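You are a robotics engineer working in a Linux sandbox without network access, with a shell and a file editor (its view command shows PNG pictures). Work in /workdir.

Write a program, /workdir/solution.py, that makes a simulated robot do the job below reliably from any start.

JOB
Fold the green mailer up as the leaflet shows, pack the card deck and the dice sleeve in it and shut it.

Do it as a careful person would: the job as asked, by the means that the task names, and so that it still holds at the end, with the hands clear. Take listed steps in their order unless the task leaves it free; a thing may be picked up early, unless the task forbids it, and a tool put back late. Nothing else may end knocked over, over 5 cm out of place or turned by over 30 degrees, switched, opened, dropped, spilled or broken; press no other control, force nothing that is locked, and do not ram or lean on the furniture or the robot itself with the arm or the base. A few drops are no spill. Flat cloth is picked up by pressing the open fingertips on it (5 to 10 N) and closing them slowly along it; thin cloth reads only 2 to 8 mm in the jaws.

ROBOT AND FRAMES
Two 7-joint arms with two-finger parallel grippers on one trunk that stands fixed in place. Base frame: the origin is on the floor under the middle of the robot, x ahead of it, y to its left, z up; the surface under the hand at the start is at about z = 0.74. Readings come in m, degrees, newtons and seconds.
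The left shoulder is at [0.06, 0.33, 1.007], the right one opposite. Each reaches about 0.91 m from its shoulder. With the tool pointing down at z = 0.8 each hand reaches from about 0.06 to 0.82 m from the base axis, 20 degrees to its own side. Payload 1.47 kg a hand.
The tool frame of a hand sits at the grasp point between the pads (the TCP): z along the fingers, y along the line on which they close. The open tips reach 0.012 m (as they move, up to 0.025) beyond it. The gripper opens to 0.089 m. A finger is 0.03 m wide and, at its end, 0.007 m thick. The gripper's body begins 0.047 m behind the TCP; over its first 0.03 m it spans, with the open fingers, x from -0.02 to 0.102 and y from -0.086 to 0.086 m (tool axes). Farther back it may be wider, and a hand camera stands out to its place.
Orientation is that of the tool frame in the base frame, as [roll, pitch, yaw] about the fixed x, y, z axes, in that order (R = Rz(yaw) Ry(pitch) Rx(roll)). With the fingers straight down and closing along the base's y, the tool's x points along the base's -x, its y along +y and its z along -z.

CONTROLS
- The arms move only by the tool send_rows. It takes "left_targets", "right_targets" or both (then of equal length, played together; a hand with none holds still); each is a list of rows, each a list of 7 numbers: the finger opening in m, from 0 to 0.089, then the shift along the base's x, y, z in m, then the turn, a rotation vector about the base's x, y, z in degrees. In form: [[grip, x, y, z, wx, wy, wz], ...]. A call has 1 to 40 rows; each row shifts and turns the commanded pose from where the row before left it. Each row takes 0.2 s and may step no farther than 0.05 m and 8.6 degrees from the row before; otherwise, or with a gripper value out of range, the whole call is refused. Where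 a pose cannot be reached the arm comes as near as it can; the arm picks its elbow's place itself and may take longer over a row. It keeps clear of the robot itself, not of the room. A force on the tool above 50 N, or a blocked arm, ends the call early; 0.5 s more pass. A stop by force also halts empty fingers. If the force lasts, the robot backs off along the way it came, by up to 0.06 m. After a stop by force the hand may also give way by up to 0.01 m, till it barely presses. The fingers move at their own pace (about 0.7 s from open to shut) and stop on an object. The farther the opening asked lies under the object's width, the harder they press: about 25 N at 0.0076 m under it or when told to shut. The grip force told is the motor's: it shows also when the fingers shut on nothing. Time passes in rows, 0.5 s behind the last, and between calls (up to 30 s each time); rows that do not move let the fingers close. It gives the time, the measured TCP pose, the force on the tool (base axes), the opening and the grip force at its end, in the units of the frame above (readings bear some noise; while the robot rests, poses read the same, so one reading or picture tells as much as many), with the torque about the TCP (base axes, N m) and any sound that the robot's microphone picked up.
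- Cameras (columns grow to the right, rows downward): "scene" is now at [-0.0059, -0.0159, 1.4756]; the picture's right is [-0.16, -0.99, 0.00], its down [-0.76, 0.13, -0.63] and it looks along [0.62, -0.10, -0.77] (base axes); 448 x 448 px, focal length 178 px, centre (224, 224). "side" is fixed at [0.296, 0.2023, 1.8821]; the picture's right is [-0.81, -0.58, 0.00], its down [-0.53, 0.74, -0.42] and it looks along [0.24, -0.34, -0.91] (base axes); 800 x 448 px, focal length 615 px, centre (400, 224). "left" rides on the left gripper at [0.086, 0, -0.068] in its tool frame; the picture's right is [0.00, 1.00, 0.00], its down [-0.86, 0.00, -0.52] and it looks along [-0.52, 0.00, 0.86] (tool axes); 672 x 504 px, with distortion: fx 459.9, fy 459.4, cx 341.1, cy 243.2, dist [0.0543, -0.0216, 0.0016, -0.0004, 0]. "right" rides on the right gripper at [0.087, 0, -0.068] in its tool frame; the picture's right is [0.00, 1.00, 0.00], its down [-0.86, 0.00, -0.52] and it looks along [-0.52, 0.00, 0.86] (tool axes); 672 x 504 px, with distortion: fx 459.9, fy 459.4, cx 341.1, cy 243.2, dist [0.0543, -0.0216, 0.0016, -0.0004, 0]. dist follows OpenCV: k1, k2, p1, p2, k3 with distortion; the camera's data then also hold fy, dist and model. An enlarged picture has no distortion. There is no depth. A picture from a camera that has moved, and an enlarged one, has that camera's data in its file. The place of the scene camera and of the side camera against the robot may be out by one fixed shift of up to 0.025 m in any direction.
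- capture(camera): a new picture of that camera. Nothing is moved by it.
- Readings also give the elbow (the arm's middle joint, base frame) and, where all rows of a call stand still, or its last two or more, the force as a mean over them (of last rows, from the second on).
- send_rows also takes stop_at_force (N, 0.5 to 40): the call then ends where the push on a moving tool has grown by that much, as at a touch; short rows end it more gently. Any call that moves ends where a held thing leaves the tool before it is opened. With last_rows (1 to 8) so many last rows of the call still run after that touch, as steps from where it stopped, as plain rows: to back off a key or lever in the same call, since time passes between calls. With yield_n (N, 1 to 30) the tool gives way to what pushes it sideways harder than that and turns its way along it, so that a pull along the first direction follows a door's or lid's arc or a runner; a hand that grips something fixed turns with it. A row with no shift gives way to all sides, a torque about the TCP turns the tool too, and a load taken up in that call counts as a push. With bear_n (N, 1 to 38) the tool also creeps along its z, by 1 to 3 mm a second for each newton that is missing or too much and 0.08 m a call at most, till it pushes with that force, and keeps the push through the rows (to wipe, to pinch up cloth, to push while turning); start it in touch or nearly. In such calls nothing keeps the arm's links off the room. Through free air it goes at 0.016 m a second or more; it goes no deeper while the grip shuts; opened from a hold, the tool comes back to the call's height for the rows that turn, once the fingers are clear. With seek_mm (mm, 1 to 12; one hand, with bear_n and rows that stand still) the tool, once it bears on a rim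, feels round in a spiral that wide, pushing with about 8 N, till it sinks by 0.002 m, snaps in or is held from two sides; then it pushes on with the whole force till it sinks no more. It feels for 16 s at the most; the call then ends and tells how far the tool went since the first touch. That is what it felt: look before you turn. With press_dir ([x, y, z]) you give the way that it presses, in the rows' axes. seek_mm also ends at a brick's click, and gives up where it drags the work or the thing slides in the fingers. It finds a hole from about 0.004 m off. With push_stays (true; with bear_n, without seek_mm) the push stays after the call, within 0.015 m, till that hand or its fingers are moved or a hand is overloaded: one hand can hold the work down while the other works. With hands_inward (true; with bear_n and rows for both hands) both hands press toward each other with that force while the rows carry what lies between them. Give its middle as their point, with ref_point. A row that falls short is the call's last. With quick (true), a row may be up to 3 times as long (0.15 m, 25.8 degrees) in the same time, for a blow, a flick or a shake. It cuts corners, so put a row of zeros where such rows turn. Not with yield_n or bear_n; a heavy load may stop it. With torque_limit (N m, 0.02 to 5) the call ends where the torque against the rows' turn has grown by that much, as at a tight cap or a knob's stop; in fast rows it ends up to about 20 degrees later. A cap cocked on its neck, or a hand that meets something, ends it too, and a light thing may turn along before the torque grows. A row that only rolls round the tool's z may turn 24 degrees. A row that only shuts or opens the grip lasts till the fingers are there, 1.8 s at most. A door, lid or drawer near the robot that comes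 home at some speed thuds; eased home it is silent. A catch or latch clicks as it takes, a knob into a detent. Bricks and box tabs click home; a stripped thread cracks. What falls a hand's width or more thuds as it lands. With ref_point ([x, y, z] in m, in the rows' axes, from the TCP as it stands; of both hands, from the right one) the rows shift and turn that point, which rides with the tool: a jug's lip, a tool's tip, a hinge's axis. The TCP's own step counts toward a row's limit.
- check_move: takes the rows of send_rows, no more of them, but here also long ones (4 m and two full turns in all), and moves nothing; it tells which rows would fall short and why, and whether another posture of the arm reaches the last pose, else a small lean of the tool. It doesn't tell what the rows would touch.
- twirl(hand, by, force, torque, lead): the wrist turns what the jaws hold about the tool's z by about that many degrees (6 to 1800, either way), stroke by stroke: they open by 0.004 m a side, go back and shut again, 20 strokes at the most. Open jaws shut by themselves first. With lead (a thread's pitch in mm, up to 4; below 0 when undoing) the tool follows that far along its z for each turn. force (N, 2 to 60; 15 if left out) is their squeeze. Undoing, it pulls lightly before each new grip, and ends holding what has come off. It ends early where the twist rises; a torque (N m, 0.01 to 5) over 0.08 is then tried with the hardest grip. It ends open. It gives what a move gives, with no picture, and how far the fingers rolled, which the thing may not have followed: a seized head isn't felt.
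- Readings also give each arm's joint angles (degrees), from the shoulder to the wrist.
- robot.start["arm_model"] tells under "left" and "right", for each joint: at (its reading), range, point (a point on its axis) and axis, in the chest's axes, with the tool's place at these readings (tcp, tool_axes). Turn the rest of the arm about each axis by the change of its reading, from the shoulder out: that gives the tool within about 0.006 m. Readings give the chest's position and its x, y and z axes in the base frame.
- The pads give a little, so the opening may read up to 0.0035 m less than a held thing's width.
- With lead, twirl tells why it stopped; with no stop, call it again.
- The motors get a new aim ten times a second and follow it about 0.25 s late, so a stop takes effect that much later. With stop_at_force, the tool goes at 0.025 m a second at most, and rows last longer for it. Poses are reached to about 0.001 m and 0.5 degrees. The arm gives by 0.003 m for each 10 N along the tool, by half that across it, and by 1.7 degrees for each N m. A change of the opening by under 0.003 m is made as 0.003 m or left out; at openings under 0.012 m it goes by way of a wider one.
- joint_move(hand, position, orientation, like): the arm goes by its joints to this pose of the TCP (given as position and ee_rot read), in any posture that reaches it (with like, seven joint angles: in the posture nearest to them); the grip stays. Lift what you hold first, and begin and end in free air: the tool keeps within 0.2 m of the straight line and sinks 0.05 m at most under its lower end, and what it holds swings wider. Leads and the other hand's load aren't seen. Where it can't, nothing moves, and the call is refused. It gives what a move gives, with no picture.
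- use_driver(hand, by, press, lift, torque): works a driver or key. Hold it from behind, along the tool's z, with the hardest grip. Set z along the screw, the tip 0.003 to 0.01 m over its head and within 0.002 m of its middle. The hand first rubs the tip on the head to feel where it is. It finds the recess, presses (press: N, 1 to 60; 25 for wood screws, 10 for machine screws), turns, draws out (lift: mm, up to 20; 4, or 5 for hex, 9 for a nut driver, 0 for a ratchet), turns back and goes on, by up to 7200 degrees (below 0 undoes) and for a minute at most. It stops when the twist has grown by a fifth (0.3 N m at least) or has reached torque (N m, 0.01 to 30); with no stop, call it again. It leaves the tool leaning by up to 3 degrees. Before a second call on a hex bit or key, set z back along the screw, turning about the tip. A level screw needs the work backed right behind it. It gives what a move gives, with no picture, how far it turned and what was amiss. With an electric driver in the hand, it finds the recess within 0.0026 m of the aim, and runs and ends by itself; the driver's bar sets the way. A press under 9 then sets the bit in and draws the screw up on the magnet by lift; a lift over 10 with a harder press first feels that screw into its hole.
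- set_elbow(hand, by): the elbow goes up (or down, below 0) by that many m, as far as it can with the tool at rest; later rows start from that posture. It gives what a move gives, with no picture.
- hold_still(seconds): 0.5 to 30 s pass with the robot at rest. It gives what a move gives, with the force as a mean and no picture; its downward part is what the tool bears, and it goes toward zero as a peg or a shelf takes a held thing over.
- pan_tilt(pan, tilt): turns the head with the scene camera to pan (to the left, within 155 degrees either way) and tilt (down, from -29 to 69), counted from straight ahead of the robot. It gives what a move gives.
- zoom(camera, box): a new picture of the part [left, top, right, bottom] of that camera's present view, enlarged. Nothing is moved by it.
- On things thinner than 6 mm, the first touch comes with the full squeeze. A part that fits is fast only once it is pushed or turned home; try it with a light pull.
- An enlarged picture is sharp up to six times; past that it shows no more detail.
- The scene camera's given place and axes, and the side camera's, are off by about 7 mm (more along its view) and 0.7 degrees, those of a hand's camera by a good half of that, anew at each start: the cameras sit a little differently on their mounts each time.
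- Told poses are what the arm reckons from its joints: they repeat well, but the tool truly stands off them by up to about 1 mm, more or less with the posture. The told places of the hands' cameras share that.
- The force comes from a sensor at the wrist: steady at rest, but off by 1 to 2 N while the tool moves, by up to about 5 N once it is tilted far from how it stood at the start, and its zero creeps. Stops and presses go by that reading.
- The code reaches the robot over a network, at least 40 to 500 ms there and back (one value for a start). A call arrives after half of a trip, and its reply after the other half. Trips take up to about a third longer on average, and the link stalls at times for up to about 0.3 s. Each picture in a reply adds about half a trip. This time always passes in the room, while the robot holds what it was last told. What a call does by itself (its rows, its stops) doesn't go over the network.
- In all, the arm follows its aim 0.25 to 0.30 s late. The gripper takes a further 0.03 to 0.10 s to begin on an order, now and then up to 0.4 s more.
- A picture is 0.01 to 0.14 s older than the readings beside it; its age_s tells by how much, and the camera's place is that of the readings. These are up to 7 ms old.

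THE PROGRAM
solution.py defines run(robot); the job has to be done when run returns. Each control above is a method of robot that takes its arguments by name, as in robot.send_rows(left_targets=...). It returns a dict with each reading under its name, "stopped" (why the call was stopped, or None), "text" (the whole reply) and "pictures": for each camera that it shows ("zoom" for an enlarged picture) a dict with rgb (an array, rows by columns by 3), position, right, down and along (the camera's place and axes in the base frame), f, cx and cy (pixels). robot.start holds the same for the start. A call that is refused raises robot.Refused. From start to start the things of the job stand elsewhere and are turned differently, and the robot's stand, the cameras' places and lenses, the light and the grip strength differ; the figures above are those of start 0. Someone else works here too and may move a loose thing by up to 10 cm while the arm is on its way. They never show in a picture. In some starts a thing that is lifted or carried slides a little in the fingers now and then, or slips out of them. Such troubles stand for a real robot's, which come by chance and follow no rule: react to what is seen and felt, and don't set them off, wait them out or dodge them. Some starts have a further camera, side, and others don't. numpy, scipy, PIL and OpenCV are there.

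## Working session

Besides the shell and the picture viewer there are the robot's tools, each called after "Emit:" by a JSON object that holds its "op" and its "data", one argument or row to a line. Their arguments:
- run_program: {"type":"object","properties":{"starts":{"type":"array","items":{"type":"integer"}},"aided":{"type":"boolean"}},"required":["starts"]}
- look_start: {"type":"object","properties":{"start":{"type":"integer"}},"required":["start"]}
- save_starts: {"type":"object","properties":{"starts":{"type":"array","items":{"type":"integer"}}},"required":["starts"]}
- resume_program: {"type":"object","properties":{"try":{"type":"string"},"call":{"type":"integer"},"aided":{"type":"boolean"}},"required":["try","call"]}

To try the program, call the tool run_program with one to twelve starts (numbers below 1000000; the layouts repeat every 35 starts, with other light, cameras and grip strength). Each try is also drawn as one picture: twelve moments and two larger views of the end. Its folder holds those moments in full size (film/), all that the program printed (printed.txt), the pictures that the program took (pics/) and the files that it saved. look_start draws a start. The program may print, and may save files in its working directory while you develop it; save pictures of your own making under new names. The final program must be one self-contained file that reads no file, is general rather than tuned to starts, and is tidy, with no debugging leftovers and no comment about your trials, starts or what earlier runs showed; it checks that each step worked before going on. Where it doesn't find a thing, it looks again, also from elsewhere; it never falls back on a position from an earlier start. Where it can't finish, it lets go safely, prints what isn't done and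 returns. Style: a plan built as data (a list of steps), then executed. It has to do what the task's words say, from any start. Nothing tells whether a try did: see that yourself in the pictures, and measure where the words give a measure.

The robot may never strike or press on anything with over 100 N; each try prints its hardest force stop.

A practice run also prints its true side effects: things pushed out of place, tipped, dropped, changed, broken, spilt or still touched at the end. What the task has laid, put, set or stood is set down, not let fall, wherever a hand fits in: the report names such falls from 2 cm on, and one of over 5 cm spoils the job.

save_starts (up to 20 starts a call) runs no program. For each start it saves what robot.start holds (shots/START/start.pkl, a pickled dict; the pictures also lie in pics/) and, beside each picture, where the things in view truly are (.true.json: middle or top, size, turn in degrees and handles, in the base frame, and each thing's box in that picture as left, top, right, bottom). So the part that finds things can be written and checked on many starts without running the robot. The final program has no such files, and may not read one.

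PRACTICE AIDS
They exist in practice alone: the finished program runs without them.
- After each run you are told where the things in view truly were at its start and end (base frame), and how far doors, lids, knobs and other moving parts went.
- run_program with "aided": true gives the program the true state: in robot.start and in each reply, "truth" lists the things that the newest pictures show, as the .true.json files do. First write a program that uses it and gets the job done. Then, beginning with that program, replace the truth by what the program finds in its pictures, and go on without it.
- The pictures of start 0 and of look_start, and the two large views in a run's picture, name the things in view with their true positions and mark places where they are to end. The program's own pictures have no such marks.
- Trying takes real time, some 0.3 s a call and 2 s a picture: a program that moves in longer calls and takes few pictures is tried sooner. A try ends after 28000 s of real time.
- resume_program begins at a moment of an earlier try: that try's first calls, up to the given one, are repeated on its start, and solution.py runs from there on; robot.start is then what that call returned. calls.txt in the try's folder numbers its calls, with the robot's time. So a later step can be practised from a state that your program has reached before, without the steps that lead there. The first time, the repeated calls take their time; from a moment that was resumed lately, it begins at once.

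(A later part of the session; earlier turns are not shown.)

```bash
cd /workdir && cat src/c_eyes.py src/d_job.py src/f_run.py dev/dbg.py dev/mk.sh dev/last.sh
```

```text
class Eyes:
    def __init__(self, robot):
        self.robot = robot

    def view(self, camera):
        return self.robot.capture(camera=camera)

# ---------------------------------------------------------------- the job

HOME = on_table(510, 0, -90)


class Job:
    """The robot, what it knows of the things, and what its hands hold."""

    def __init__(self, robot):
        self.arms, self.eyes = Arms(robot), Eyes(robot)
        self.mailer = Mailer()
        self.deck = Item("card deck", "purple", 91, 59, 19)
        self.dice = Item("dice sleeve", "red", 104, 26, 22)
        self.edge = None
        self.holds = {}

    def pinch(self, side, what, least=1.0, most=4.0, opening=0):
        """Shuts the jaws and tells by their width whether they hold what they should."""
        width = self.arms.jaws(side, opening)
        require(least < width < most, f"the {NAME[side]} hand shut to {width:.1f} mm and missed its hold")
        self.holds[side] = what

    def let_go(self, *sides):
        for side in sides or list(self.holds):
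            self.arms.jaws(side, 28)
            del self.holds[side]
            self.arms.back_off(side, 70)

    def glide(self, angles=None, pose=None, **how):
        """Folds and moves the mailer by the hands that hold it, each riding on its panel."""
        mailer, arms, angles = self.mailer, self.arms, angles or {}
        seats = {s: np.linalg.inv(mailer.frame(panel)) @ arms.aim[s] for s, panel in self.holds.items()}
        start, before = mailer.pose, dict(mailer.angle)
        distance, twist = apart(start, start if pose is None else pose)
        count = math.ceil(max(1, distance / 12, twist / 3, *(abs(a - before[p]) / 6 for p, a in angles.items())))
        frames = []
        for t in np.arange(1, count + 1) / count:
            mailer.pose = start if pose is None else between(start, pose, t)
            mailer.angle.update({panel: lerp(before[panel], angle, t) for panel, angle in angles.items()})
            frames.append({s: (mailer.frame(panel) @ seats[s], None) for s, panel in self.holds.items()})
        arms.play(frames, **how)
        require(all(arms.opening(s) > 1 for s in self.holds), "the card slipped out of the fingers")

    def lookout(self, side, away=160):
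        """The pose from which a hand's camera sees the whole mailer from its side."""
        x, y = (HOME if self.mailer.pose is None else self.mailer.pose)[:2, 3]
        return self.arms.aloft(side, tool((x, y - side * away, TABLE), DOWN, (0, -side, 0)))

    def stand_by(self, side):
        goal = self.lookout(side, 330)
        if apart(self.arms.aim[side], goal)[1] < 1:
            self.arms.go(side, goal, step=45)
        else:
            self.arms.swing(side, goal)

    def views(self):
        """Pictures of the mailer from the hands that are free."""
        free = sorted((s for s in SIDES if s not in self.holds), key=lambda s: self.arms.aim[s][2, 3])
        for side in free:
            if max(apart(self.arms.aim[side], self.lookout(side))) > 25:
                self.arms.swing(side, self.lookout(side))
            if self.arms.grip[side] < 80:
                self.arms.jaws(side, 89)
        return [self.eyes.view(NAME[side]) for side in free]

    def look(self):
        self.views()

    def find(self, item, side=None):
        pass


def survey(job):
    job.eyes.robot.pan_tilt(pan=0, tilt=55)
    for side in sorted(SIDES, key=lambda s: -s * job.arms.aim[s][1, 3]):
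        job.stand_by(side)
    job.eyes.view("scene")


def calibrate(job):
    x, y = job.mailer.pose[:2, 3]
    for side in SIDES:
        job.stand_by(-side)
        for ahead, aside, azimuth in ((150, 60, 25), (20, 170, 90), (-60, 40, -140)):
            place = (x + ahead, y - side * aside, TABLE)
            job.arms.swing(side, job.arms.aloft(side, tool(place, DOWN, facing(side, azimuth))))
            job.eyes.view(NAME[side])


# ---------------------------------------------------------------- the plan

def plan(job):
    """The steps in their order: (what it does, action, its arguments)."""
    return [
        ("find the things", survey, ()),
        ("put the card deck aside", clear_away, (job.deck,)),
        ("put the dice sleeve aside", clear_away, (job.dice,)),
        ("slide the blank to the table's edge", drag_to_edge, ()),
        ("calibrate the hand cameras", calibrate, ()),
        ("fold up the front wall", fold_front, ()),
        ("fold up the back wall", fold_back, ()),
        ("fold in the right ears", fold_ears, (RIGHT,)),
        ("fold in the left ears", fold_ears, (LEFT,)),
        ("set the back wall upright", raise_back, ()),
        ("roll in the right side wall", roll_side, (RIGHT,)),
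        ("roll in the left side wall", roll_side, (LEFT,)),
        ("pack the card deck", pack, (job.deck,)),
        ("pack the dice sleeve", pack, (job.dice,)),
        ("fold the wings and the tuck", fold_flaps, ()),
        ("shut the lid", shut_lid, ()),
        ("press the lid home", press_lid, ()),
    ]


def run(robot):
    job = Job(robot)
    for name, action, arguments in plan(job):
        action(job, *arguments)
    job.look()

# ======== debug shim ========
import sys as _s, builtins as _b, pickle as _p
_log=open('log.txt','w'); _J=[]; _D=[]; _N=[0]
def print(*a): _b.print(*a,file=_log,flush=True)
_TR={'front wall':'front','back wall':'back','lid':'lid','tuck flap':'tuck'}
for _x in SIDES: _TR.update({NAME[_x]+' '+k:(v,_x) for k,v in{'front ear':'front ear','back ear':'back ear','outer wall':'outer','wall top':'ridge','inner wall':'inner','lid wing':'wing'}.items()})
def _k(p): return p[:2] if isinstance(p,str) else (p[0][0]+('e' if 'ear' in p[0] else '')+'LR'[p[1]>0])
def _where():
    f=_s._getframe(2); o=[]
    while f and f.f_code.co_name not in('run','attempt'):
        n=f.f_code.co_name
        if n not in('go','trace','play','sweep','jaws','_play','back_off'): o.append(f'{n}:{f.f_lineno}')
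        f=f.f_back
    return '<'.join(x if i==len(o)-1 or i==0 and len(o)>2 else x.split(':')[0] for i,x in enumerate(o))
_T={}; _A={}
def _take(r):
    for t in r.get('truth',[]):
        _T[t['name']]=t
        if 'now' in t: _A[_TR[t['name'][13:]]]=t['now']
def _truth(r):
    o=''
    for t in r.get('truth',[]):
        if t['name']=='green mailer' and _J[0].mailer.pose is not None:
            P=_J[0].mailer.pose; d=np.array(t['centre'])*1000-P[:3,3]; o+=f" dbox={d[0]:.0f},{d[1]:.0f},{d[2]:.0f},{wrap(t['yaw']-yaw_of(P)):.0f}"
    return o+' '+' '.join(f"{_k(_TR[t['name'][13:]])}={t['now']:.0f}" for t in r.get('truth',[]) if 'now' in t and min(abs(t['now']),abs(t['now']-90))>2.5)
_play0=Arms.play
def _play(self,frames,**k):
    try: _play0(self,frames,**k)
    finally:
        r=self.reply; _take(r); o=f"{_where()} t={r['time_s']:.1f}"
        for s in frames[0]:
            if self.aim[s][2,3]>1000: continue
            e=(self.pose(s)-frames[-1][s][0])[:3,3]; o+=f" |{NAME[s][0]} e={','.join(f'{x:.0f}' for x in e)} F={','.join(f'{x:.0f}' for x in self.reading(s,'force'))} g={self.opening(s):.1f}"
        odd=[str(v)[:160] for k_,v in r.items() if 'reach' in k_ or k_=='stopped' and v]+[l[:60] for l in r['text'].splitlines() if 'heard' in l]
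        if '|' in o or odd: print(o.replace('-0,','0,').replace('-0 ','0 ')+_truth(r),*(['!!']+odd if odd else []))
Arms.play=_play
_post0=Kinematics.posture
def _post(self,poses):
    q,m=_post0(self,poses)
    if m<8 and len(poses)>1: print('  !! margin',round(m),np.round(q).astype(int).tolist(),_where())
    return q,m
Kinematics.posture=_post
_init0=Job.__init__
def _init(self,robot):
    _J.append(self)
    if 'arm_model' not in robot.start: robot.start.update(_S17)
    _init0(self,robot)
Job.__init__=_init
_view0=Eyes.view
def _view(self,camera,*a):
    r=self.robot.capture(camera=camera); _take(r); j=_J[0]
    _D.append(dict(where=_where(),cam=camera,t=j.arms.reply['time_s'],truth=r.get('truth'),known=dict(_A),things={k:v for k,v in _T.items() if 'now' not in v},pose=j.mailer.pose,angle=dict(j.mailer.angle),holds={s:str(v) for s,v in j.holds.items()},
        pic={k:v for k,v in r['pictures'][camera].items() if k!='rgb'},jpg=cv2.imencode('.png',r['pictures'][camera]['rgb'])[1]))
    if not hasattr(self.robot,'fake'): _p.dump(_D[-1],open(f'view{len(_D):03d}.pkl','wb'))
    return r
Eyes.view=_view
def _look(self):
    self.views()
    if hasattr(self.eyes.robot,'fake'): return self.eyes.robot.fake(self)
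    t=_T['green mailer']; self.mailer.pose=on_table(t['centre'][0]*1000,t['centre'][1]*1000,t['yaw'])
    for k in('front','back'): self.mailer.angle[k]=_A.get(k,0)
    print('  look',_where(),np.round(self.mailer.pose[:2,3]),t['yaw'],' '.join(f'{_k(k)}={v:.0f}' for k,v in _A.items() if abs(v)>2))
Job.look=_look
def _find(self,item,side=None):
    if hasattr(self.eyes.robot,'fake'):
        if item.pose is None: item.pose=on_table(*self.eyes.robot.items[item is self.dice],0)
        return
    self.eyes.view(NAME[side] if side else 'scene'); t=_T[item.name]; item.pose=on_table(t['centre'][0]*1000,t['centre'][1]*1000,t['yaw']+90*(item is self.deck),0)
Job.find=_find
_survey0=survey
def survey(job):
    _survey0(job); r=job.eyes.robot
    if hasattr(r,'fake'): job.edge=r.edge; job.mailer.pose=on_table(*r.box); return
    c=r.capture(camera='scene')['pictures']['scene']; X,Y=np.meshgrid(np.arange(180,520,2.),np.arange(-500,500,10.))
    d=np.dstack([X,Y,X*0+740])/1000-c['position']; z=d@c['along']
    I=cv2.remap(c['rgb'],np.float32(c['cx']+c['f']*(d@c['right'])/z-.5),np.float32(c['cy']+c['f']*(d@c['down'])/z-.5),cv2.INTER_LINEAR).astype(float)
    w=np.quantile(np.clip(I[...,0]-I[...,2],0,None),.6,axis=0); job.edge=float(X[0,np.argmax(w>0.65*np.median(w[-30:]))])+5; print('edge',job.edge)
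    t=_T['green mailer']; job.mailer.pose=on_table(t['centre'][0]*1000,t['centre'][1]*1000,t['yaw'])
#!/bin/bash
# mk.sh = clean program; mk.sh d [extra files] = with the debug shim
cd /workdir; cat src/?_*.py > solution.py
if [ "$1" = d ]; then shift; cat dev/s17.py dev/dbg.py "$@" >> solution.py; fi
#!/bin/bash
# last.sh [run glob, default last] [keep regex] [tail]: log with call numbers
python3 - "$@" <<'PY'
import sys,glob,re
a=sys.argv[1:]+['','','200'][len(sys.argv)-1:]
for d in (sorted(glob.glob('/workdir/runs/'+a[0]+'*')) if a[0] else sorted(glob.glob('/workdir/runs/*'))[-1:]):
    C=[(int(l.split()[0]),float(l.split()[1])) for l in open(d+'/calls.txt') if l[0].isdigit() and 'capture' not in l and 'zoom' not in l]
    out=[]
    for l in open(d+'/log.txt'):
        m=re.search(r' t=([\d.]+)',l)
        if m and C: l=l.replace(m[0],' #%d'%min(C,key=lambda c:abs(c[1]-float(m[1])))[0],1)
        if re.search(a[1],l): out.append(re.sub(' +',' ',l).replace('[ ','[').rstrip()[:220])
    print('==',d[14:]); print('\n'.join(out[-int(a[2]):])); p=open(d+'/printed.txt').read()[-300:].strip()
    if p: print(p)
PY
```

```bash
cd /workdir && cat src/e_steps.py
```

```text
# ---------------------------------------------------------------- holds on the mailer

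def front_grip(mailer, side, height=34, opening=0, inside=0, camera=OUTWARD):
    """The jaws across the front wall, from over its free edge."""
    return mailer.frame("front") @ tool((48, -53.5 - height, inside), (-0.25, 1, 0), camera, opening, side=side)


def side_grip(pose, side, height):
    """The jaws across a side wall, leaning away from the lid."""
    return pose @ tool((88.3, 2, height), (0, 0.14, -1), (0, -1, 0), side=side)


def hold_front(job, side):
    """Pinches the standing front wall and sets it upright."""
    if job.holds.get(side) == "front":
        return
    job.let_go()
    job.look()
    job.arms.swing(side, front_grip(job.mailer, side, 120), front_grip(job.mailer, side))
    job.arms.jaws(side, 40)
    job.arms.go(side, front_grip(job.mailer, side), step=15, hold=1)
    job.pinch(side, "front")
    job.glide({"front": 86})


def hold_side(job, side, *then):
    """Pinches a side wall that is locked; `then` are places to which the mailer is to go."""
    job.let_go()
    job.look()
    pose = job.mailer.pose
    job.arms.swing(side, side_grip(pose, side, 130), *(side_grip(p, side, 35) for p in (pose, *then)))
    job.arms.go(side, side_grip(pose, side, 100), opening=32)
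    job.arms.go(side, side_grip(pose, side, 35), step=15, hold=1)
    job.pinch(side, "floor", 4.5, 9.5)


def hold_ears(job, side, *then):
    """Pinches both ears of a side and presses them down, which squares the front and the back wall."""
    arms, mailer = job.arms, job.mailer
    job.let_go()
    job.look()
    pose = mailer.pose
    arms.swing(side, side_grip(pose, side, 130), *(side_grip(p, side, 12) for p in (pose, *then)))
    arms.go(side, side_grip(pose, side, 80), opening=30)
    arms.go(side, side_grip(pose, side, 22), step=15, hold=1)
    job.pinch(side, "floor")
    for height in (13, 9, 6, 3):
        arms.go(side, side_grip(pose, side, height), step=2, hold=2)
        if arms.push(side) > 11:
            break
    arms.go(side, shift(0, 0, 0.6 * max(0, arms.push(side) - 4)) @ arms.aim[side], step=2, hold=1)
    mailer.angle.update({"front": 91, "back": 91, ("front ear", side): 90, ("back ear", side): 90})


def carry(job, goal):
    """Moves the held mailer just clear of the table."""
    lifted = shift(0, 0, 6)
    job.glide(pose=lifted @ job.mailer.pose)
    job.glide(pose=lifted @ goal)
    job.glide(pose=goal)


# ---------------------------------------------------------------- front wall, back wall and ears

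def drag_to_edge(job):
    """Slides the blank with two finger tips until its front wall hangs over the table's edge."""
    arms, mailer = job.arms, job.mailer
    goal = on_table(job.edge + 62, 0, -90)

    def tips(pose, height):
        return {s: (tool(apply(pose, (s * 120, 10, height)), (0, s * 0.12, -1), (cosd(35), -s * sind(35), 0)), 0) for s in SIDES}

    for _ in range(6):
        job.look()
        start = mailer.pose
        u, v, _ = apply(np.linalg.inv(goal), start[:3, 3])
        distance, angle = apart(start, goal)
        if abs(u) < 30 and abs(v) < 10 and angle < 4:
            return
        count = int(max(distance / 10, angle / 4)) + 2
        way = [tips(between(start, goal, 1.1 * k / count), -6) for k in range(count + 1)]
        for s in SIDES:
            arms.swing(s, tips(start, 140)[s][0], way[0][s][0], way[-1][s][0])
        arms.play([tips(start, 10)], hold=2)
        arms.play(way[:1], step=4)
        arms.play(way[1:] + [tips(between(start, goal, 1.1), 30)])
    raise Trouble("the blank does not slide to the table's edge")


def fold_front(job):
    """One hand holds the blank down; the other lifts the overhanging wall, pinches it and creases it."""
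    arms, mailer = job.arms, job.mailer
    if mailer.angle["front"] > 45:
        hold_front(job, LEFT)
    else:
        drag_to_edge(job)
        pose = mailer.pose

        def weight(height):
            return pose @ tool((62, 30, height), (-0.25, 0, -1), (1, 0, 0), 89)

        def lifter(v, height):
            return pose @ tool((50, v, height), (-0.25, 0.25, -1), INWARD, 60, across=-30, back=15, side=LEFT)

        arms.swing(RIGHT, weight(120), weight(0))
        arms.go(RIGHT, weight(25), opening=89)
        arms.go(RIGHT, weight(-2), step=10)
        arms.swing(LEFT, lifter(-135, 150), lifter(-117, 0),
                   *(front_grip(Mailer(pose, {"front": a}), LEFT, camera=INWARD) for a in (72, 146)))
        arms.go(LEFT, lifter(-128, 30), lifter(-128, 0), lifter(-117, 0), opening=60)
        arms.go(LEFT, *(lifter(-53.5 - 58 * cosd(a), 58 * sind(a)) for a in np.linspace(6.5, 78, 12)), step=5)
        mailer.angle["front"] = 72
        arms.go(LEFT, front_grip(mailer, LEFT, 40, 40, 15, INWARD), opening=40)
        arms.go(LEFT, front_grip(mailer, LEFT, camera=INWARD), opening=24, step=6, hold=2)
        job.pinch(LEFT, "front")
        arms.back_off(RIGHT, 60)
        arms.go(RIGHT, pose @ tool((260, 60, 220), (-0.4, 0, -1), (1, 0, 0), 89))
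    job.glide({"front": 146}, hold=10)
    job.glide({"front": 80})
    job.glide(pose=on_table(np.clip(480, job.edge + 100, job.edge + 160), 0, -90))


def fold_back(job):
    """Tips the blank to get a finger under the right back ear, and creases the back wall by that ear."""
    arms, mailer, ear = job.arms, job.mailer, ("back ear", RIGHT)
    hold_front(job, LEFT)
    job.look()
    pose = mailer.pose
    tipped = pose @ turn((0, 1, 0), -10, (-136, 0, 0))
    seat = tool((102, 78, 0), (-cosd(25), -sind(25), 0), (0, 1, 0))
    grip = Mailer(tipped, {ear: 30}).frame(ear) @ seat
    stages = [{"back": 80, ear: 0}, {"back": 110, ear: -15}, {"back": 146, ear: -35}]
    lowest = apply(grip, [(x, y, finger_reach(60)) for x in (-15.5, 15.5) for y in (-36.5, 36.5)])[:, 2].min()

    def scoop(out, height):
        return shift(*pose[:3, 0] * out + (0, 0, TABLE + 2 + height - lowest)) @ grip

    arms.swing(RIGHT, scoop(60, 130), grip, *(Mailer(pose, stage).frame(ear) @ seat for stage in stages))
    job.glide(pose=tipped)
    arms.go(RIGHT, scoop(45, 0), opening=60)
    arms.go(RIGHT, scoop(-12, 0), step=10)
    mailer.angle[ear] = 30
    arms.go(RIGHT, grip, opening=24, step=8, hold=2)
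    job.pinch(RIGHT, ear)
    job.glide({"back": 20, ear: 35}, pose=pose)
    job.let_go(LEFT)
    arms.go(LEFT, shift(0, 230, 30) @ arms.aim[LEFT])
    for stage in stages:
        job.glide(stage, hold=10 if stage is stages[-1] else 0)
    job.glide({"back": 79, ear: 0})
    job.let_go()


def fold_ears(job, side):
    """A finger tip sweeps each ear of a side round until it lies almost flat on its wall."""
    arms, mailer = job.arms, job.mailer
    hold_front(job, -side)
    pose = mailer.pose
    for ear, v_sign, along, camera, way in (
        ("back ear", 1, (-0.7, 0.3, -1), (1, -1.2, 0),
         [(175, 70, 90), (160, 88, 26), (126, 84, 22), (128, 53, 21), (117, 31, 21), (101, 20, 22), (82, 18, 22),
          (67, 24, 22), (57, 33, 22), (62, 14, 24), (62, 8, 100)]),
        ("front ear", -1, (-0.3, 0, -1), (1, 0, 0),
         [(126, 90, 110), (126, 85, 24), (125, 73, 24), (128, 53, 24), (122, 34, 24), (104, 20, 25), (85, 16, 25),
          (67, 23, 25), (57, 33, 25), (62, 14, 24), (62, 8, 100)]),
    ):
        poses = [pose @ tool((u, v_sign * v, z), along, camera, side=side) for u, v, z in way]
        if v_sign > 0:
            arms.swing(side, shift(0, 0, 60) @ poses[0], *poses)
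        arms.go(side, *poses[:3], opening=0)
        arms.go(side, *poses[3:9], step=8, hold=8)
        arms.go(side, *poses[9:])
        mailer.angle[ear, side] = 87
    mailer.angle["back"] = 69


def raise_back(job):
    """Sweeping its ears leans the back wall out; this sets it up again by the left one."""
    arms, mailer, ear = job.arms, job.mailer, ("back ear", LEFT)
    hold_front(job, RIGHT)

    def grip(above):
        return mailer.frame(ear) @ tool((117.3, 86.5 + above, 0), (-0.45, -1, 0), (1, 0, 0), side=LEFT)

    arms.swing(LEFT, grip(70), grip(0))
    arms.jaws(LEFT, 24)
    arms.go(LEFT, grip(0), step=15, hold=2)
    job.pinch(LEFT, ear)
    job.glide({"back": 88}, hold=3)
    job.glide({"back": 81})
    job.let_go()


# ---------------------------------------------------------------- side walls

def roll_side(job, side):
    """Sweeps a side flap up and over its ears, squeezes it shut and pushes its tabs into the floor."""
    arms, mailer = job.arms, job.mailer
    place = on_table(510, -70 * side, -90 + 22 * side)
    other_locked = mailer.angle["inner", -side] > 45
    (hold_side if other_locked else hold_ears)(job, -side, place)
    carry(job, place)
    job.look()
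    pose = mailer.pose

    def mark(u, z, lean, opening=0, across=0):
        along = (-sind(lean), 0.14, -cosd(lean))
        return pose @ tool((u, 0, z), along, (0, -1, 0), opening, opening / 2 + across, side=side), opening

    def sweep(*way, **how):
        arms.trace(side, *(mark(*point) for point in way), **how)

    arms.swing(side, *(mark(*point)[0] for point in ((245, 130, 45), (240, 8, 45), (100, 73, 36), (50, 60, 0), (88, 18, 0))))
    job.glide(pose=pose @ turn((0, 1, 0), -8 * side, (-91 * side, 0, 0)))
    sweep((240, 10, 45), (205, 10, 45), step=15)
    sweep((198, 27, 45), step=8)
    job.glide(pose=pose)
    sweep((180, 50, 45), (155, 66, 42), (125, 74, 38), (100, 73, 36), step=8)
    sweep(*((90.5 - 14 * sind(a), 62.5 + 14 * cosd(a), lean, 0, 7) for a, lean in ((20, 32), (45, 26), (65, 18), (80, 10))), step=3)
    sweep((78, 64, 10, 0, -7), (77, 56, 10, 0, -7), step=3, hold=2)
    sweep((73, 66, 8, 0, -7), (52, 67, 0), step=4)
    sweep((52, 67, 0, 47), hold=3)
    for point in ((48, 55, 4, 48), (52, 42, 4, 42), (61, 31, 2, 32), (70, 25, 0, 22)):
        sweep(point, step=5, hold=2)
    sweep((75, 26, 0, 17), (79, 31, 0, 13), (82, 35, 0, 8), step=2, hold=2)
    sweep((88, 37, 0), hold=3)
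    mailer.angle.update({(panel, side): 90 for panel in ("outer", "ridge", "inner", "front ear", "back ear")})
    arms.clicks = 0
    for height in (22, 17, 13, 9, 4):
        if arms.clicks < 2:
            sweep((88, height, 0), step=2, hold=1)
    arms.go(side, shift(0, 0, 0.6 * arms.push(side)) @ arms.aim[side], step=5)
    arms.jaws(side, 20)
    sweep((78, 90, 0, 20))
    if arms.clicks < 2:
        sweep((87, 90, 0), (87, 68, 0), hold=1)
        for height in (62, 59, 56, 53):
            if arms.clicks < 2:
                sweep((87, height, 0), step=2, hold=1)
        sweep((87, 110, 0))
    arms.go(side, shift(0, -side * 90, 60) @ arms.aim[side])
    job.stand_by(side)
    carry(job, HOME)


# ---------------------------------------------------------------- deck and dice

def facing(side, azimuth):
    """A level direction, given by its azimuth for the left hand."""
    return np.array([cosd(azimuth), -side * sind(azimuth), 0])


def pick(job, item):
    """Takes an item across its width; gives the hand, the grip's azimuth and the hand's pose on the item."""
    arms = job.arms
    job.find(item)
    side = LEFT if item.pose[1, 3] > 0 else RIGHT
    job.stand_by(-side)
    for attempt in range(4):
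        azimuth = wrap(-side * yaw_of(item.pose), 180, -160)
        grip = reachable_grip(job, side, item, azimuth)
        above = shift(0, 0, 110) @ grip
        distance, angle = apart(arms.aim[side], above)
        if distance < 6 and angle < 6:
            break
        if attempt == 0 or angle > 30:
            arms.swing(side, above, grip)
        arms.go(side, above, opening=min(89, item.width + 40), hold=1)
        job.find(item, side)
    arms.go(side, above)
    arms.go(side, shift(0, 0, 30) @ grip)
    arms.go(side, grip, step=5, hold=1, touch=10)
    require(apart(arms.pose(side), grip)[0] < 6, f"the fingers came down on the {item.name}")
    arms.go(side, grip)
    job.pinch(side, item, item.width - 7, item.width + 5, item.width - 10)
    return side, azimuth, np.linalg.inv(item.pose) @ grip


def reachable_grip(job, side, item, azimuth):
    """The most upright grip on an item that the arm reaches."""
    ahead = facing(side, azimuth)
    across = np.cross(DOWN, ahead)
    place = item.pose[:3, 3] + ahead * (12 if item is job.deck else 0)
    out = unit((place - job.arms.kinematics[side].points[0]) * (1, 1, 0))
    for pitch, roll in ((0, 0), (10, 0), (15, 5), (25, 10), (35, 13)):
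        along = DOWN + ahead * np.sign(ahead @ out) * sind(pitch) + across * np.sign(across @ out) * sind(roll)
        height = max(6, 2 + 15 * sind(pitch) + (item.width / 2 + 14) * sind(roll))
        grip = tool(place + (0, 0, height), along, ahead, item.width)
        if job.arms.kinematics[side].posture([shift(0, 0, 110) @ grip, grip])[1] > 12:
            return grip
    raise Trouble(f"the {item.name} is out of reach")


def swivel(side, start, azimuth, goal, goal_azimuth):
    """Poses from start to goal that turn the wrist the way that keeps it within its range."""
    twist = -side * (goal_azimuth - azimuth)
    count = 1 + int(abs(twist) / 45)
    untwisted = pose_of(turn((0, 0, 1), -twist)[:3, :3] @ goal[:3, :3], goal[:3, 3])
    poses = [between(start, untwisted, k / count) for k in range(1, count + 1)]
    return [turn((0, 0, 1), twist * k / count, pose[:3, 3]) @ pose for k, pose in enumerate(poses, 1)]


def set_down(job, side, item, goal):
    """Lowers the held item until it rests and lets go; False if it met something well above the goal."""
    arms = job.arms
    arms.go(side, shift(0, 0, -2) @ goal, step=5, hold=1, touch=7)
    require(arms.opening(side) > item.width - 8, f"the {item.name} slipped out")
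    if arms.pose(side)[2, 3] > goal[2, 3] + 18:
        return False
    arms.jaws(side, item.width + 8)
    del job.holds[side]
    arms.go(side, shift(0, 0, 70) @ arms.aim[side], step=15)
    return True


def clear_away(job, item):
    """Puts an item aside where the blank will not sweep it along."""
    job.find(item)
    if abs(item.pose[1, 3]) > 370:
        return
    side, azimuth, hold = pick(job, item)
    lift = shift(0, 0, 40)
    item.pose = on_table(max(470, job.edge + 130), -400 * side, yaw_of(item.pose), 0)
    goal = item.pose @ hold
    job.arms.go(side, lift @ job.arms.aim[side], lift @ goal)
    require(set_down(job, side, item, goal), f"there is no room for the {item.name}")


def pack(job, item):
    """Lays the deck on the floor of the tray, or the dice across the deck."""
    arms = job.arms
    job.let_go()
    job.look()
    side, azimuth, hold = pick(job, item)
    taken, pose = arms.aim[side], job.mailer.pose
    if item is job.deck:
        goal, goal_azimuth = pose @ tool((0, -9, 6.75), DOWN, (0, -1, 0), item.width), -180
    else:
        goal, goal_azimuth = pose @ tool((0, -14, 26.5), (0, 0.11, -1), (-1, 0, 0), item.width, side=side), -90
    goal = shift(0, 0, hold[2, 3] + finger_reach(item.width) * hold[2, 2] - 6) @ goal
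    lift = shift(0, 0, 75 if item is job.deck else 55)
    forward = shift(*-20 * pose[:3, 1])
    beside = shift(*side * 270 * pose[:3, 0]) @ forward @ lift @ goal
    way = [shift(0, 0, 75) @ taken]
    way += swivel(side, way[0], azimuth, beside, goal_azimuth - side * (yaw_of(pose) + 90))
    way += [forward @ lift @ goal, lift @ goal]
    arms.go(side, *way, hold=1)
    if not set_down(job, side, item, goal):
        arms.go(side, *way[::-1])
        set_down(job, side, item, taken)
        raise Trouble(f"the {item.name} does not go into the tray")
    item.pose = goal @ np.linalg.inv(hold)
    arms.go(side, shift(0, 0, 40) @ forward @ forward @ arms.aim[side])


# ---------------------------------------------------------------- the lid

def wing_mark(pose, side, u, v, opening=0, z=98):
    """The hand from the side, the upper corner of its front finger's tip at (u, v, z)."""
    camera = unit((1, 0, -1))
    return pose @ tool((u, v, z) + 15.5 * camera, (-1, 0, -1), camera, opening, opening / 2, side=side), opening


def squeeze_wing(job, side):
    """Sweeps a wing forward and squeezes it flat on the lid, so that it springs back to a right angle."""
    arms, pose = job.arms, job.mailer.pose

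    def sweep(*way, **how):
        arms.trace(side, *(wing_mark(pose, side, *point) for point in way), **how)

    arms.swing(side, *(wing_mark(pose, side, *point)[0] for point in ((170, 85, 0, 150), (115, 72), (55, 53))))
    sweep((150, 80), (115, 76), hold=1)
    sweep((115, 62), (111, 46), (100, 33), (90, 27), step=5)
    sweep((90, 27, 34), hold=3)
    sweep((78, 24, 34), (66, 27, 31), step=5, hold=1)
    sweep((56, 36, 22), (53, 44, 13), (53, 52.5), step=4, hold=10)
    job.pinch(side, "lid", 3.5, 10)
    job.mailer.angle["wing", side] = 172


def release_wing(job, side):
    pose = job.mailer.pose
    job.arms.trace(side, wing_mark(pose, side, 55, 27, 32), step=8)
    job.arms.trace(side, wing_mark(pose, side, 125, 27, 32, 115), step=15)
    del job.holds[side]
    job.mailer.angle["wing", side] = 97


def fold_tuck(job):
    """The left hand sweeps the tuck forward and down while the right one holds the lid."""
    arms, pose = job.arms, job.mailer.pose

    def mark(ahead, above, opening=0):
        return pose @ tool((-15, 53.5 - ahead, 166 + above), (0.1, 0, -1), (-1, 0, 0), opening, -opening / 2), opening

    def sweep(*way, **how):
        arms.trace(LEFT, *(mark(*point) for point in way), **how)

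    arms.swing(LEFT, mark(-30, 80)[0], mark(30, -30, 34)[0])
    sweep((-24, 35), hold=1)
    sweep((-8, 35), (10, 31), (24, 19), (30, 8), step=5)
    sweep((30, 8, 37), hold=3)
    sweep((33, -5, 37), (29, -18, 33), step=5, hold=1)
    sweep((19, -28, 23), (15, -30, 19), step=4, hold=8)
    sweep((30, -28, 34), (30, 40, 34), step=10)
    job.mailer.angle["tuck"] = 85


def fold_flaps(job):
    hold_side(job, LEFT)
    squeeze_wing(job, RIGHT)
    job.let_go(LEFT)
    job.arms.go(LEFT, shift(-40, 80, 40) @ job.arms.aim[LEFT])
    fold_tuck(job)
    squeeze_wing(job, LEFT)
    for side in SIDES:
        release_wing(job, side)


def shut_lid(job):
    """The right hand steadies the tray; the left one, astride the lid's edge, steers the tuck in."""
    arms, mailer = job.arms, job.mailer
    job.look()
    pose = mailer.pose

    def lid(angle):
        return pose @ turn((1, 0, 0), angle, (0, 53.5, 62))

    def weight(height):
        camera = np.array([cosd(18), 0, -sind(18)])
        return pose @ tool((87.5, -10, height) + 15.5 * camera, (-sind(18), 0, -cosd(18)), camera, 50)

    def astride(angle, corner=66):
        lean = lerp(8, 56, angle / 70)
        depth = 28 * cosd(corner - lean)
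        opening = 28 * sind(corner - lean) + depth * sind(lean) / cosd(lean) + 2
        at = (-10, 54.5, 166 - depth / cosd(lean))
        return lid(angle) @ tool(at, (0, -sind(lean), -cosd(lean)), (-1, 0, 0), opening, opening / 2), opening

    def presser(angle):
        at = apply(np.linalg.inv(pose) @ lid(angle), (-10, 54.5, 117))
        return pose @ tool(at, DOWN, (-1, 0, 0), 72, 36)

    arms.swing(RIGHT, weight(120), weight(58))
    arms.go(RIGHT, weight(70), opening=50, step=15)
    arms.go(RIGHT, weight(58), step=3, hold=1)
    first, opening = astride(0)
    arms.swing(LEFT, first @ shift(0, 0, -50), first, astride(70)[0], presser(90))
    arms.go(LEFT, first @ shift(0, 0, -25), opening=opening + 16)
    arms.go(LEFT, first, step=5)
    arms.jaws(LEFT, opening)
    arms.trace(LEFT, *(astride(a) for a in np.linspace(3.5, 70, 20)), hold=2)
    arms.trace(LEFT, (between(arms.aim[LEFT], presser(70), 0.5), 59), (presser(70), 72), hold=1)
    arms.go(LEFT, *(presser(a) for a in (78, 85, 90, 95)), step=3, hold=2)
    mailer.angle.update({"lid": 90, "tuck": 90})
    arms.go(RIGHT, weight(66), step=2)
    arms.back_off(RIGHT, 80)
    arms.go(LEFT, shift(0, 0, 10) @ arms.aim[LEFT], step=2)
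    arms.back_off(LEFT, 50)


def press_lid(job):
    """Presses the lid's front edge home."""
    arms = job.arms
    job.look()
    job.stand_by(RIGHT)

    def tip(height):
        return job.mailer.pose @ tool((0, -38, height), DOWN, (-1, 0, 0))

    arms.swing(LEFT, tip(120), tip(55))
    arms.go(LEFT, tip(100), opening=0, hold=2)
    arms.go(LEFT, tip(54), step=3, hold=15)
    arms.go(LEFT, tip(68), step=2)
    arms.go(LEFT, tip(120))
    job.mailer.angle.update({"lid": 90, "tuck": 90})
```

```bash
cd /workdir && sed -i "s/hasattr(self.robot,'fake')/hasattr(type(self.robot),'fake')/; s/hasattr(self.eyes.robot,'fake')/hasattr(type(self.eyes.robot),'fake')/; s/hasattr(r,'fake')/hasattr(type(r),'fake')/" dev/dbg.py && grep -c "hasattr(type" dev/dbg.py && dev/mk.sh d && cat dev/dry.py | head -70 && ls runs | tail -3; nproc; free -g
```

```text
4
"dry run of solution.py (debug build): kinematics + clearance. usage: dry.py edge bx,by,yaw deckx,y,yaw dicex,y,yaw"
import sys,pickle,numpy as np,os,cv2,re
os.chdir('/tmp'); sys.path[:0]=['/workdir','/workdir/dev']
import solution as S, geo
from scipy.spatial import cKDTree
S.print=lambda *a: print(*a) if '!!' in str(a) or 'not done' in str(a).lower() else None
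st=pickle.load(open('/workdir/shots/17/start.pkl','rb')); a=sys.argv[1:]+['330','474,-71,-90','562,214,132','578,-350,0'][len(sys.argv)-1:]
EDGE=float(a[0]); PAN=os.environ.get('PAN')
class Fake:
    Refused=ZeroDivisionError; edge=EDGE; box=eval(a[1]); items=[eval(a[2]),eval(a[3])]
    def __init__(s):
        s.start=st; s.r=dict(st); s.k={h:S.Kinematics(st,h) for h in S.SIDES}; s.q={h:np.radians(st[S.NAME[h]+'_joint angles']) for h in s.k}; s.bad={}; s.g={h:89 for h in s.k}
        s.T={h:s.k[h].forward(s.q[h][None])[0][0] for h in s.k}; s.W={}; s.r['text']='click click'; s.r['pictures']={c:dict(rgb=np.zeros((2,2,3),np.uint8)) for c in('left','right','scene')}; s.drags=0
    def fake(s,job):
        if sys._getframe(2).f_code.co_name=='drag_to_edge':
            s.drags+=1
            if s.drags==2: job.mailer.pose=S.on_table(EDGE+62,0,-90)
    def set(s,h,T,it):
        q,_=s.k[h].solve(T,s.q[h][None],it); F,P,_=s.k[h].forward(q); q=q[0]; e=np.linalg.norm((F[0]-T)[:3,3]); s.q[h]=q; n=S.NAME[h]; c=n[0]
        s.r[n+'_position']=list(T[:3,3]/1000); s.r[n+'_ee_rot']=list(S.Rotation.from_matrix(T[:3,:3]).as_euler('xyz',degrees=True)); s.T[h]=T; s.r[n+'_force']=[0,0,12]
        Q=np.degrees(q); m=np.minimum(Q-np.degrees(s.k[h].limits[:,0]),np.degrees(s.k[h].limits[:,1])-Q)
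        if e>2: s.note(c+':IKERR',-e)
        if m.min()<5: s.note(f'{c}:J{m.argmin()+1}lim',m.min())
        if Q[3]<32: s.note(c+':J4straight',Q[3])
        p,lab=geo.samples(s.g[h]); w=S.apply(T,p); P=P[0]; arm=np.vstack([np.linspace(P[3],P[4],8),np.linspace(P[4],P[6],3)]); s.W[h]=(w,lab,arm)
        t=np.hypot(np.maximum(EDGE-w[:,0],0),np.maximum(w[:,2]-740,0)); t=np.where(t==0,-np.minimum(w[:,0]-EDGE,740-w[:,2]),t); t[np.char.startswith(lab,'pad')]+=12; t[np.char.startswith(lab,'bak')]+=8
        if t.min()<4: s.note(f'{c}:{lab[t.argmin()]}/table',t.min())
        t=np.where((w[:,2]<970)&(abs(w[:,1])<330),EDGE+455+(w[:,2]-740)*.3-w[:,0],1e3)
        if t.min()<10: s.note(f'{c}:{lab[t.argmin()]}/leaflet',t.min())
        d=np.hypot(arm[:,0],arm[:,1]).min()-95
        if d<10: s.note(c+':arm/trunk',d)
        m=S._J[0].mailer
        if PAN and m.pose is not None and w[:,2].min()<1000 and 'glide' not in s.at:
            for pn,V in m.faces.items():
                poly=V[:,:2]; q=S.apply(np.linalg.inv(m.frame(pn)),w); lo=poly.min(0)-6; hi=poly.max(0)+6; k=(abs(q[:,2])<6)&(q[:,0]>lo[0])&(q[:,0]<hi[0])&(q[:,1]>lo[1])&(q[:,1]<hi[1])
                if not k.any(): continue
                d=geo.polydist(q[k],poly)
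                for part in set(lab[k][d<2.4]):
                    if part[:3] not in('pad','bak'): s.note(f'{c}:{part[:3]}/{S._k(pn)}',d[lab[k]==part].min())
        if len(s.W)==2:
            A,B=s.W[-1],s.W[1]
            if np.linalg.norm((s.T[-1]-s.T[1])[:3,3])<450:
                d,i=cKDTree(A[0][::3]).query(B[0][::3],distance_upper_bound=30)
                if d.min()<20: s.note(f"hands:{A[1][::3][i[d.argmin()]]}/{B[1][::3][d.argmin()]}",d.min())
            d=np.linalg.norm(A[2][:,None]-B[2],axis=-1).min()-110
            if d<15: s.note('arms',d)
    def note(s,k,v): s.bad[k]=min(v,s.bad.get(k,1e9))
    def flush(s):
        if s.bad: print(s.at,' '.join(f'{k}={v:.0f}' for k,v in s.bad.items()))
        s.bad={}; return dict(s.r)
    def joint_move(s,hand,position,orientation,like=None):
        h=-1 if hand=='left' else 1; s.q[h]=np.radians(like); s.at=S._where()
        s.set(h,S.pose_of(S.Rotation.from_euler('xyz',orientation,degrees=True).as_matrix(),np.array(position)*1000),10); return s.flush()
    def send_rows(s,**k):
        s.at=S._where(); R={h:k[S.NAME[h]+'_targets'] for h in s.k if S.NAME[h]+'_targets' in k}
        for i in range(len(next(iter(R.values())))):
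            for h in R:
                r=R[h][i]; T=s.T[h]; s.g[h]=r[0]*1000; assert 0<=r[0]<=.089 and np.linalg.norm(r[1:4])<=.05 and np.linalg.norm(r[4:])<=8.6
                if any(r[1:]): s.set(h,S.pose_of(S.Rotation.from_rotvec(r[4:],degrees=True).as_matrix()@T[:3,:3],T[:3,3]+np.array(r[1:4])*1000),5)
                g=s.g[h]; s.r[S.NAME[h]+'_opening']=(g+10 if g in(49,16) else g if g>5 else 6.5 if re.search('hold_side|squeeze_wing',s.at) else 2)/1000
        return s.flush()
    def __getattr__(s,n): return lambda **k: dict(s.r)
S.run(Fake())
036_start17
036_start2
037_start2
2
               total        used        free      shared  buff/cache   available
Mem:               3           0           3           0           0           3
Swap:              0           0           0
```

Emit:
{"op": "run_program", "data": {
  "starts": [2],
  "aided": true
}}

```text
start 2: the program crashed; ended at 233 s after 103 calls; force stops 0; side effects: mo box front is still touched; picture: runs/038_start2/film.png
truly, at the start (base frame, m): green mailer middle [0.598, -0.132, 0.741], turned -119.0 degrees; card deck middle [0.743, 0.091, 0.751], turned 124.0 degrees; green mailer inside top [0.601, -0.134, 0.742], turned -119.0 degrees; dice sleeve middle [0.735, -0.438, 0.751], turned -151.0 degrees
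truly, at the end (base frame, m): green mailer middle [0.507, 0.009, 0.75], turned -89.0 degrees; card deck middle [0.535, 0.4, 0.749], turned 124.0 degrees; green mailer inside top [0.511, 0.009, 0.751], turned -89.0 degrees; dice sleeve middle [0.735, -0.438, 0.751], turned -151.0 degrees; green mailer front wall middle [0.448, 0.01, 0.783], turned to 77.3 degrees (shut 90.0, open 0.0); green mailer right outer wall middle [0.509, -0.112, 0.751], turned to -8.6 degrees (shut 90.0, open 0.0); green mailer right back ear middle [0.592, -0.101, 0.752], turned to 0.0 degrees (shut 90.0, open 0.0); green mailer left front ear middle [0.446, 0.121, 0.776], turned to -1.0 degrees (shut 90.0, open 0.0); green mailer right wall top middle [0.51, -0.145, 0.748], turned to 1.2 degrees (shut 90.0, open 0.0); green mailer right inner wall middle [0.51, -0.178, 0.746], turned to 1.3 degrees (shut 90.0, open 0.0); green mailer right front ear middle [0.451, -0.102, 0.787], turned to -1.1 degrees (shut 90.0, open 0.0); green mailer left outer wall middle [0.505, 0.131, 0.745], turned to 1.1 degrees (shut 90.0, open 0.0); green mailer left wall top middle [0.504, 0.164, 0.744], turned to 1.1 degrees (shut 90.0, open 0.0); green mailer right lid wing middle [0.678, -0.093, 0.751], turned to -0.0 degrees (shut 90.0, open 0.0); green mailer back wall middle [0.592, 0.011, 0.747], turned to 2.1 degrees (shut 90.0, open 0.0); green mailer left inner wall middle [0.503, 0.197, 0.744], turned to 0.3 degrees (shut 90.0, open 0.0)
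truly, parts that move: green mailer right inner wall turns from 90 (shut) to 0 (open) degrees: 0 at the start, 0 to 9.6 on the way, 1.3 at the end; green mailer right wall top turns from 90 (shut) to 0 (open) degrees: 0 at the start, 0 to 7.7 on the way, 1.2 at the end; green mailer right outer wall turns from 90 (shut) to 0 (open) degrees: -0 at the start, -25.4 to -0 on the way, -8.6 at the end; green mailer right back ear turns from 90 (shut) to 0 (open) degrees: 0 at the start, 0 to 0 on the way, 0 at the end; green mailer right front ear turns from 90 (shut) to 0 (open) degrees: -0 at the start, -9.7 to -0 on the way, -1.1 at the end; green mailer right lid wing turns from 90 (shut) to 0 (open) degrees: 0 at the start, 0 to 0 on the way, -0 at the end; green mailer back wall turns from 90 (shut) to 0 (open) degrees: 0 at the start, -2.1 to 3.3 on the way, 2.1 at the end; green mailer front wall turns from 90 (shut) to 0 (open) degrees: -0 at the start, -6.2 to 145.8 on the way, 77.3 at the end
Traceback (most recent call last):
  File "solution.py", line 929, in run
    action(job, *arguments)
    ~~~~~~^^^^^^^^^^^^^^^^^
  File "solution.py", line 566, in fold_back
    job.pinch(RIGHT, ear)
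    ~~~~~~~~~^^^^^^^^^^^^
  File "solution.py", line 353, in pinch
    require(least < width < most, f"the {NAME[side]} hand shut to {width:.1f} mm and missed its hold")
    ~~~~~~~^^^^^^^^^^^^^^^^^^^^^^^^^^^^^^^^^^^^^^^^^^^^^^^^^^^^^^^^^^^^^^^^^^^^^^^^^^^^^^^^^^^^^^^^^^^
  File "solution.py", line 27, in require
    raise Trouble(otherwise)
<run_path>.Trouble: the right hand shut to 0.0 mm and missed its hold
```

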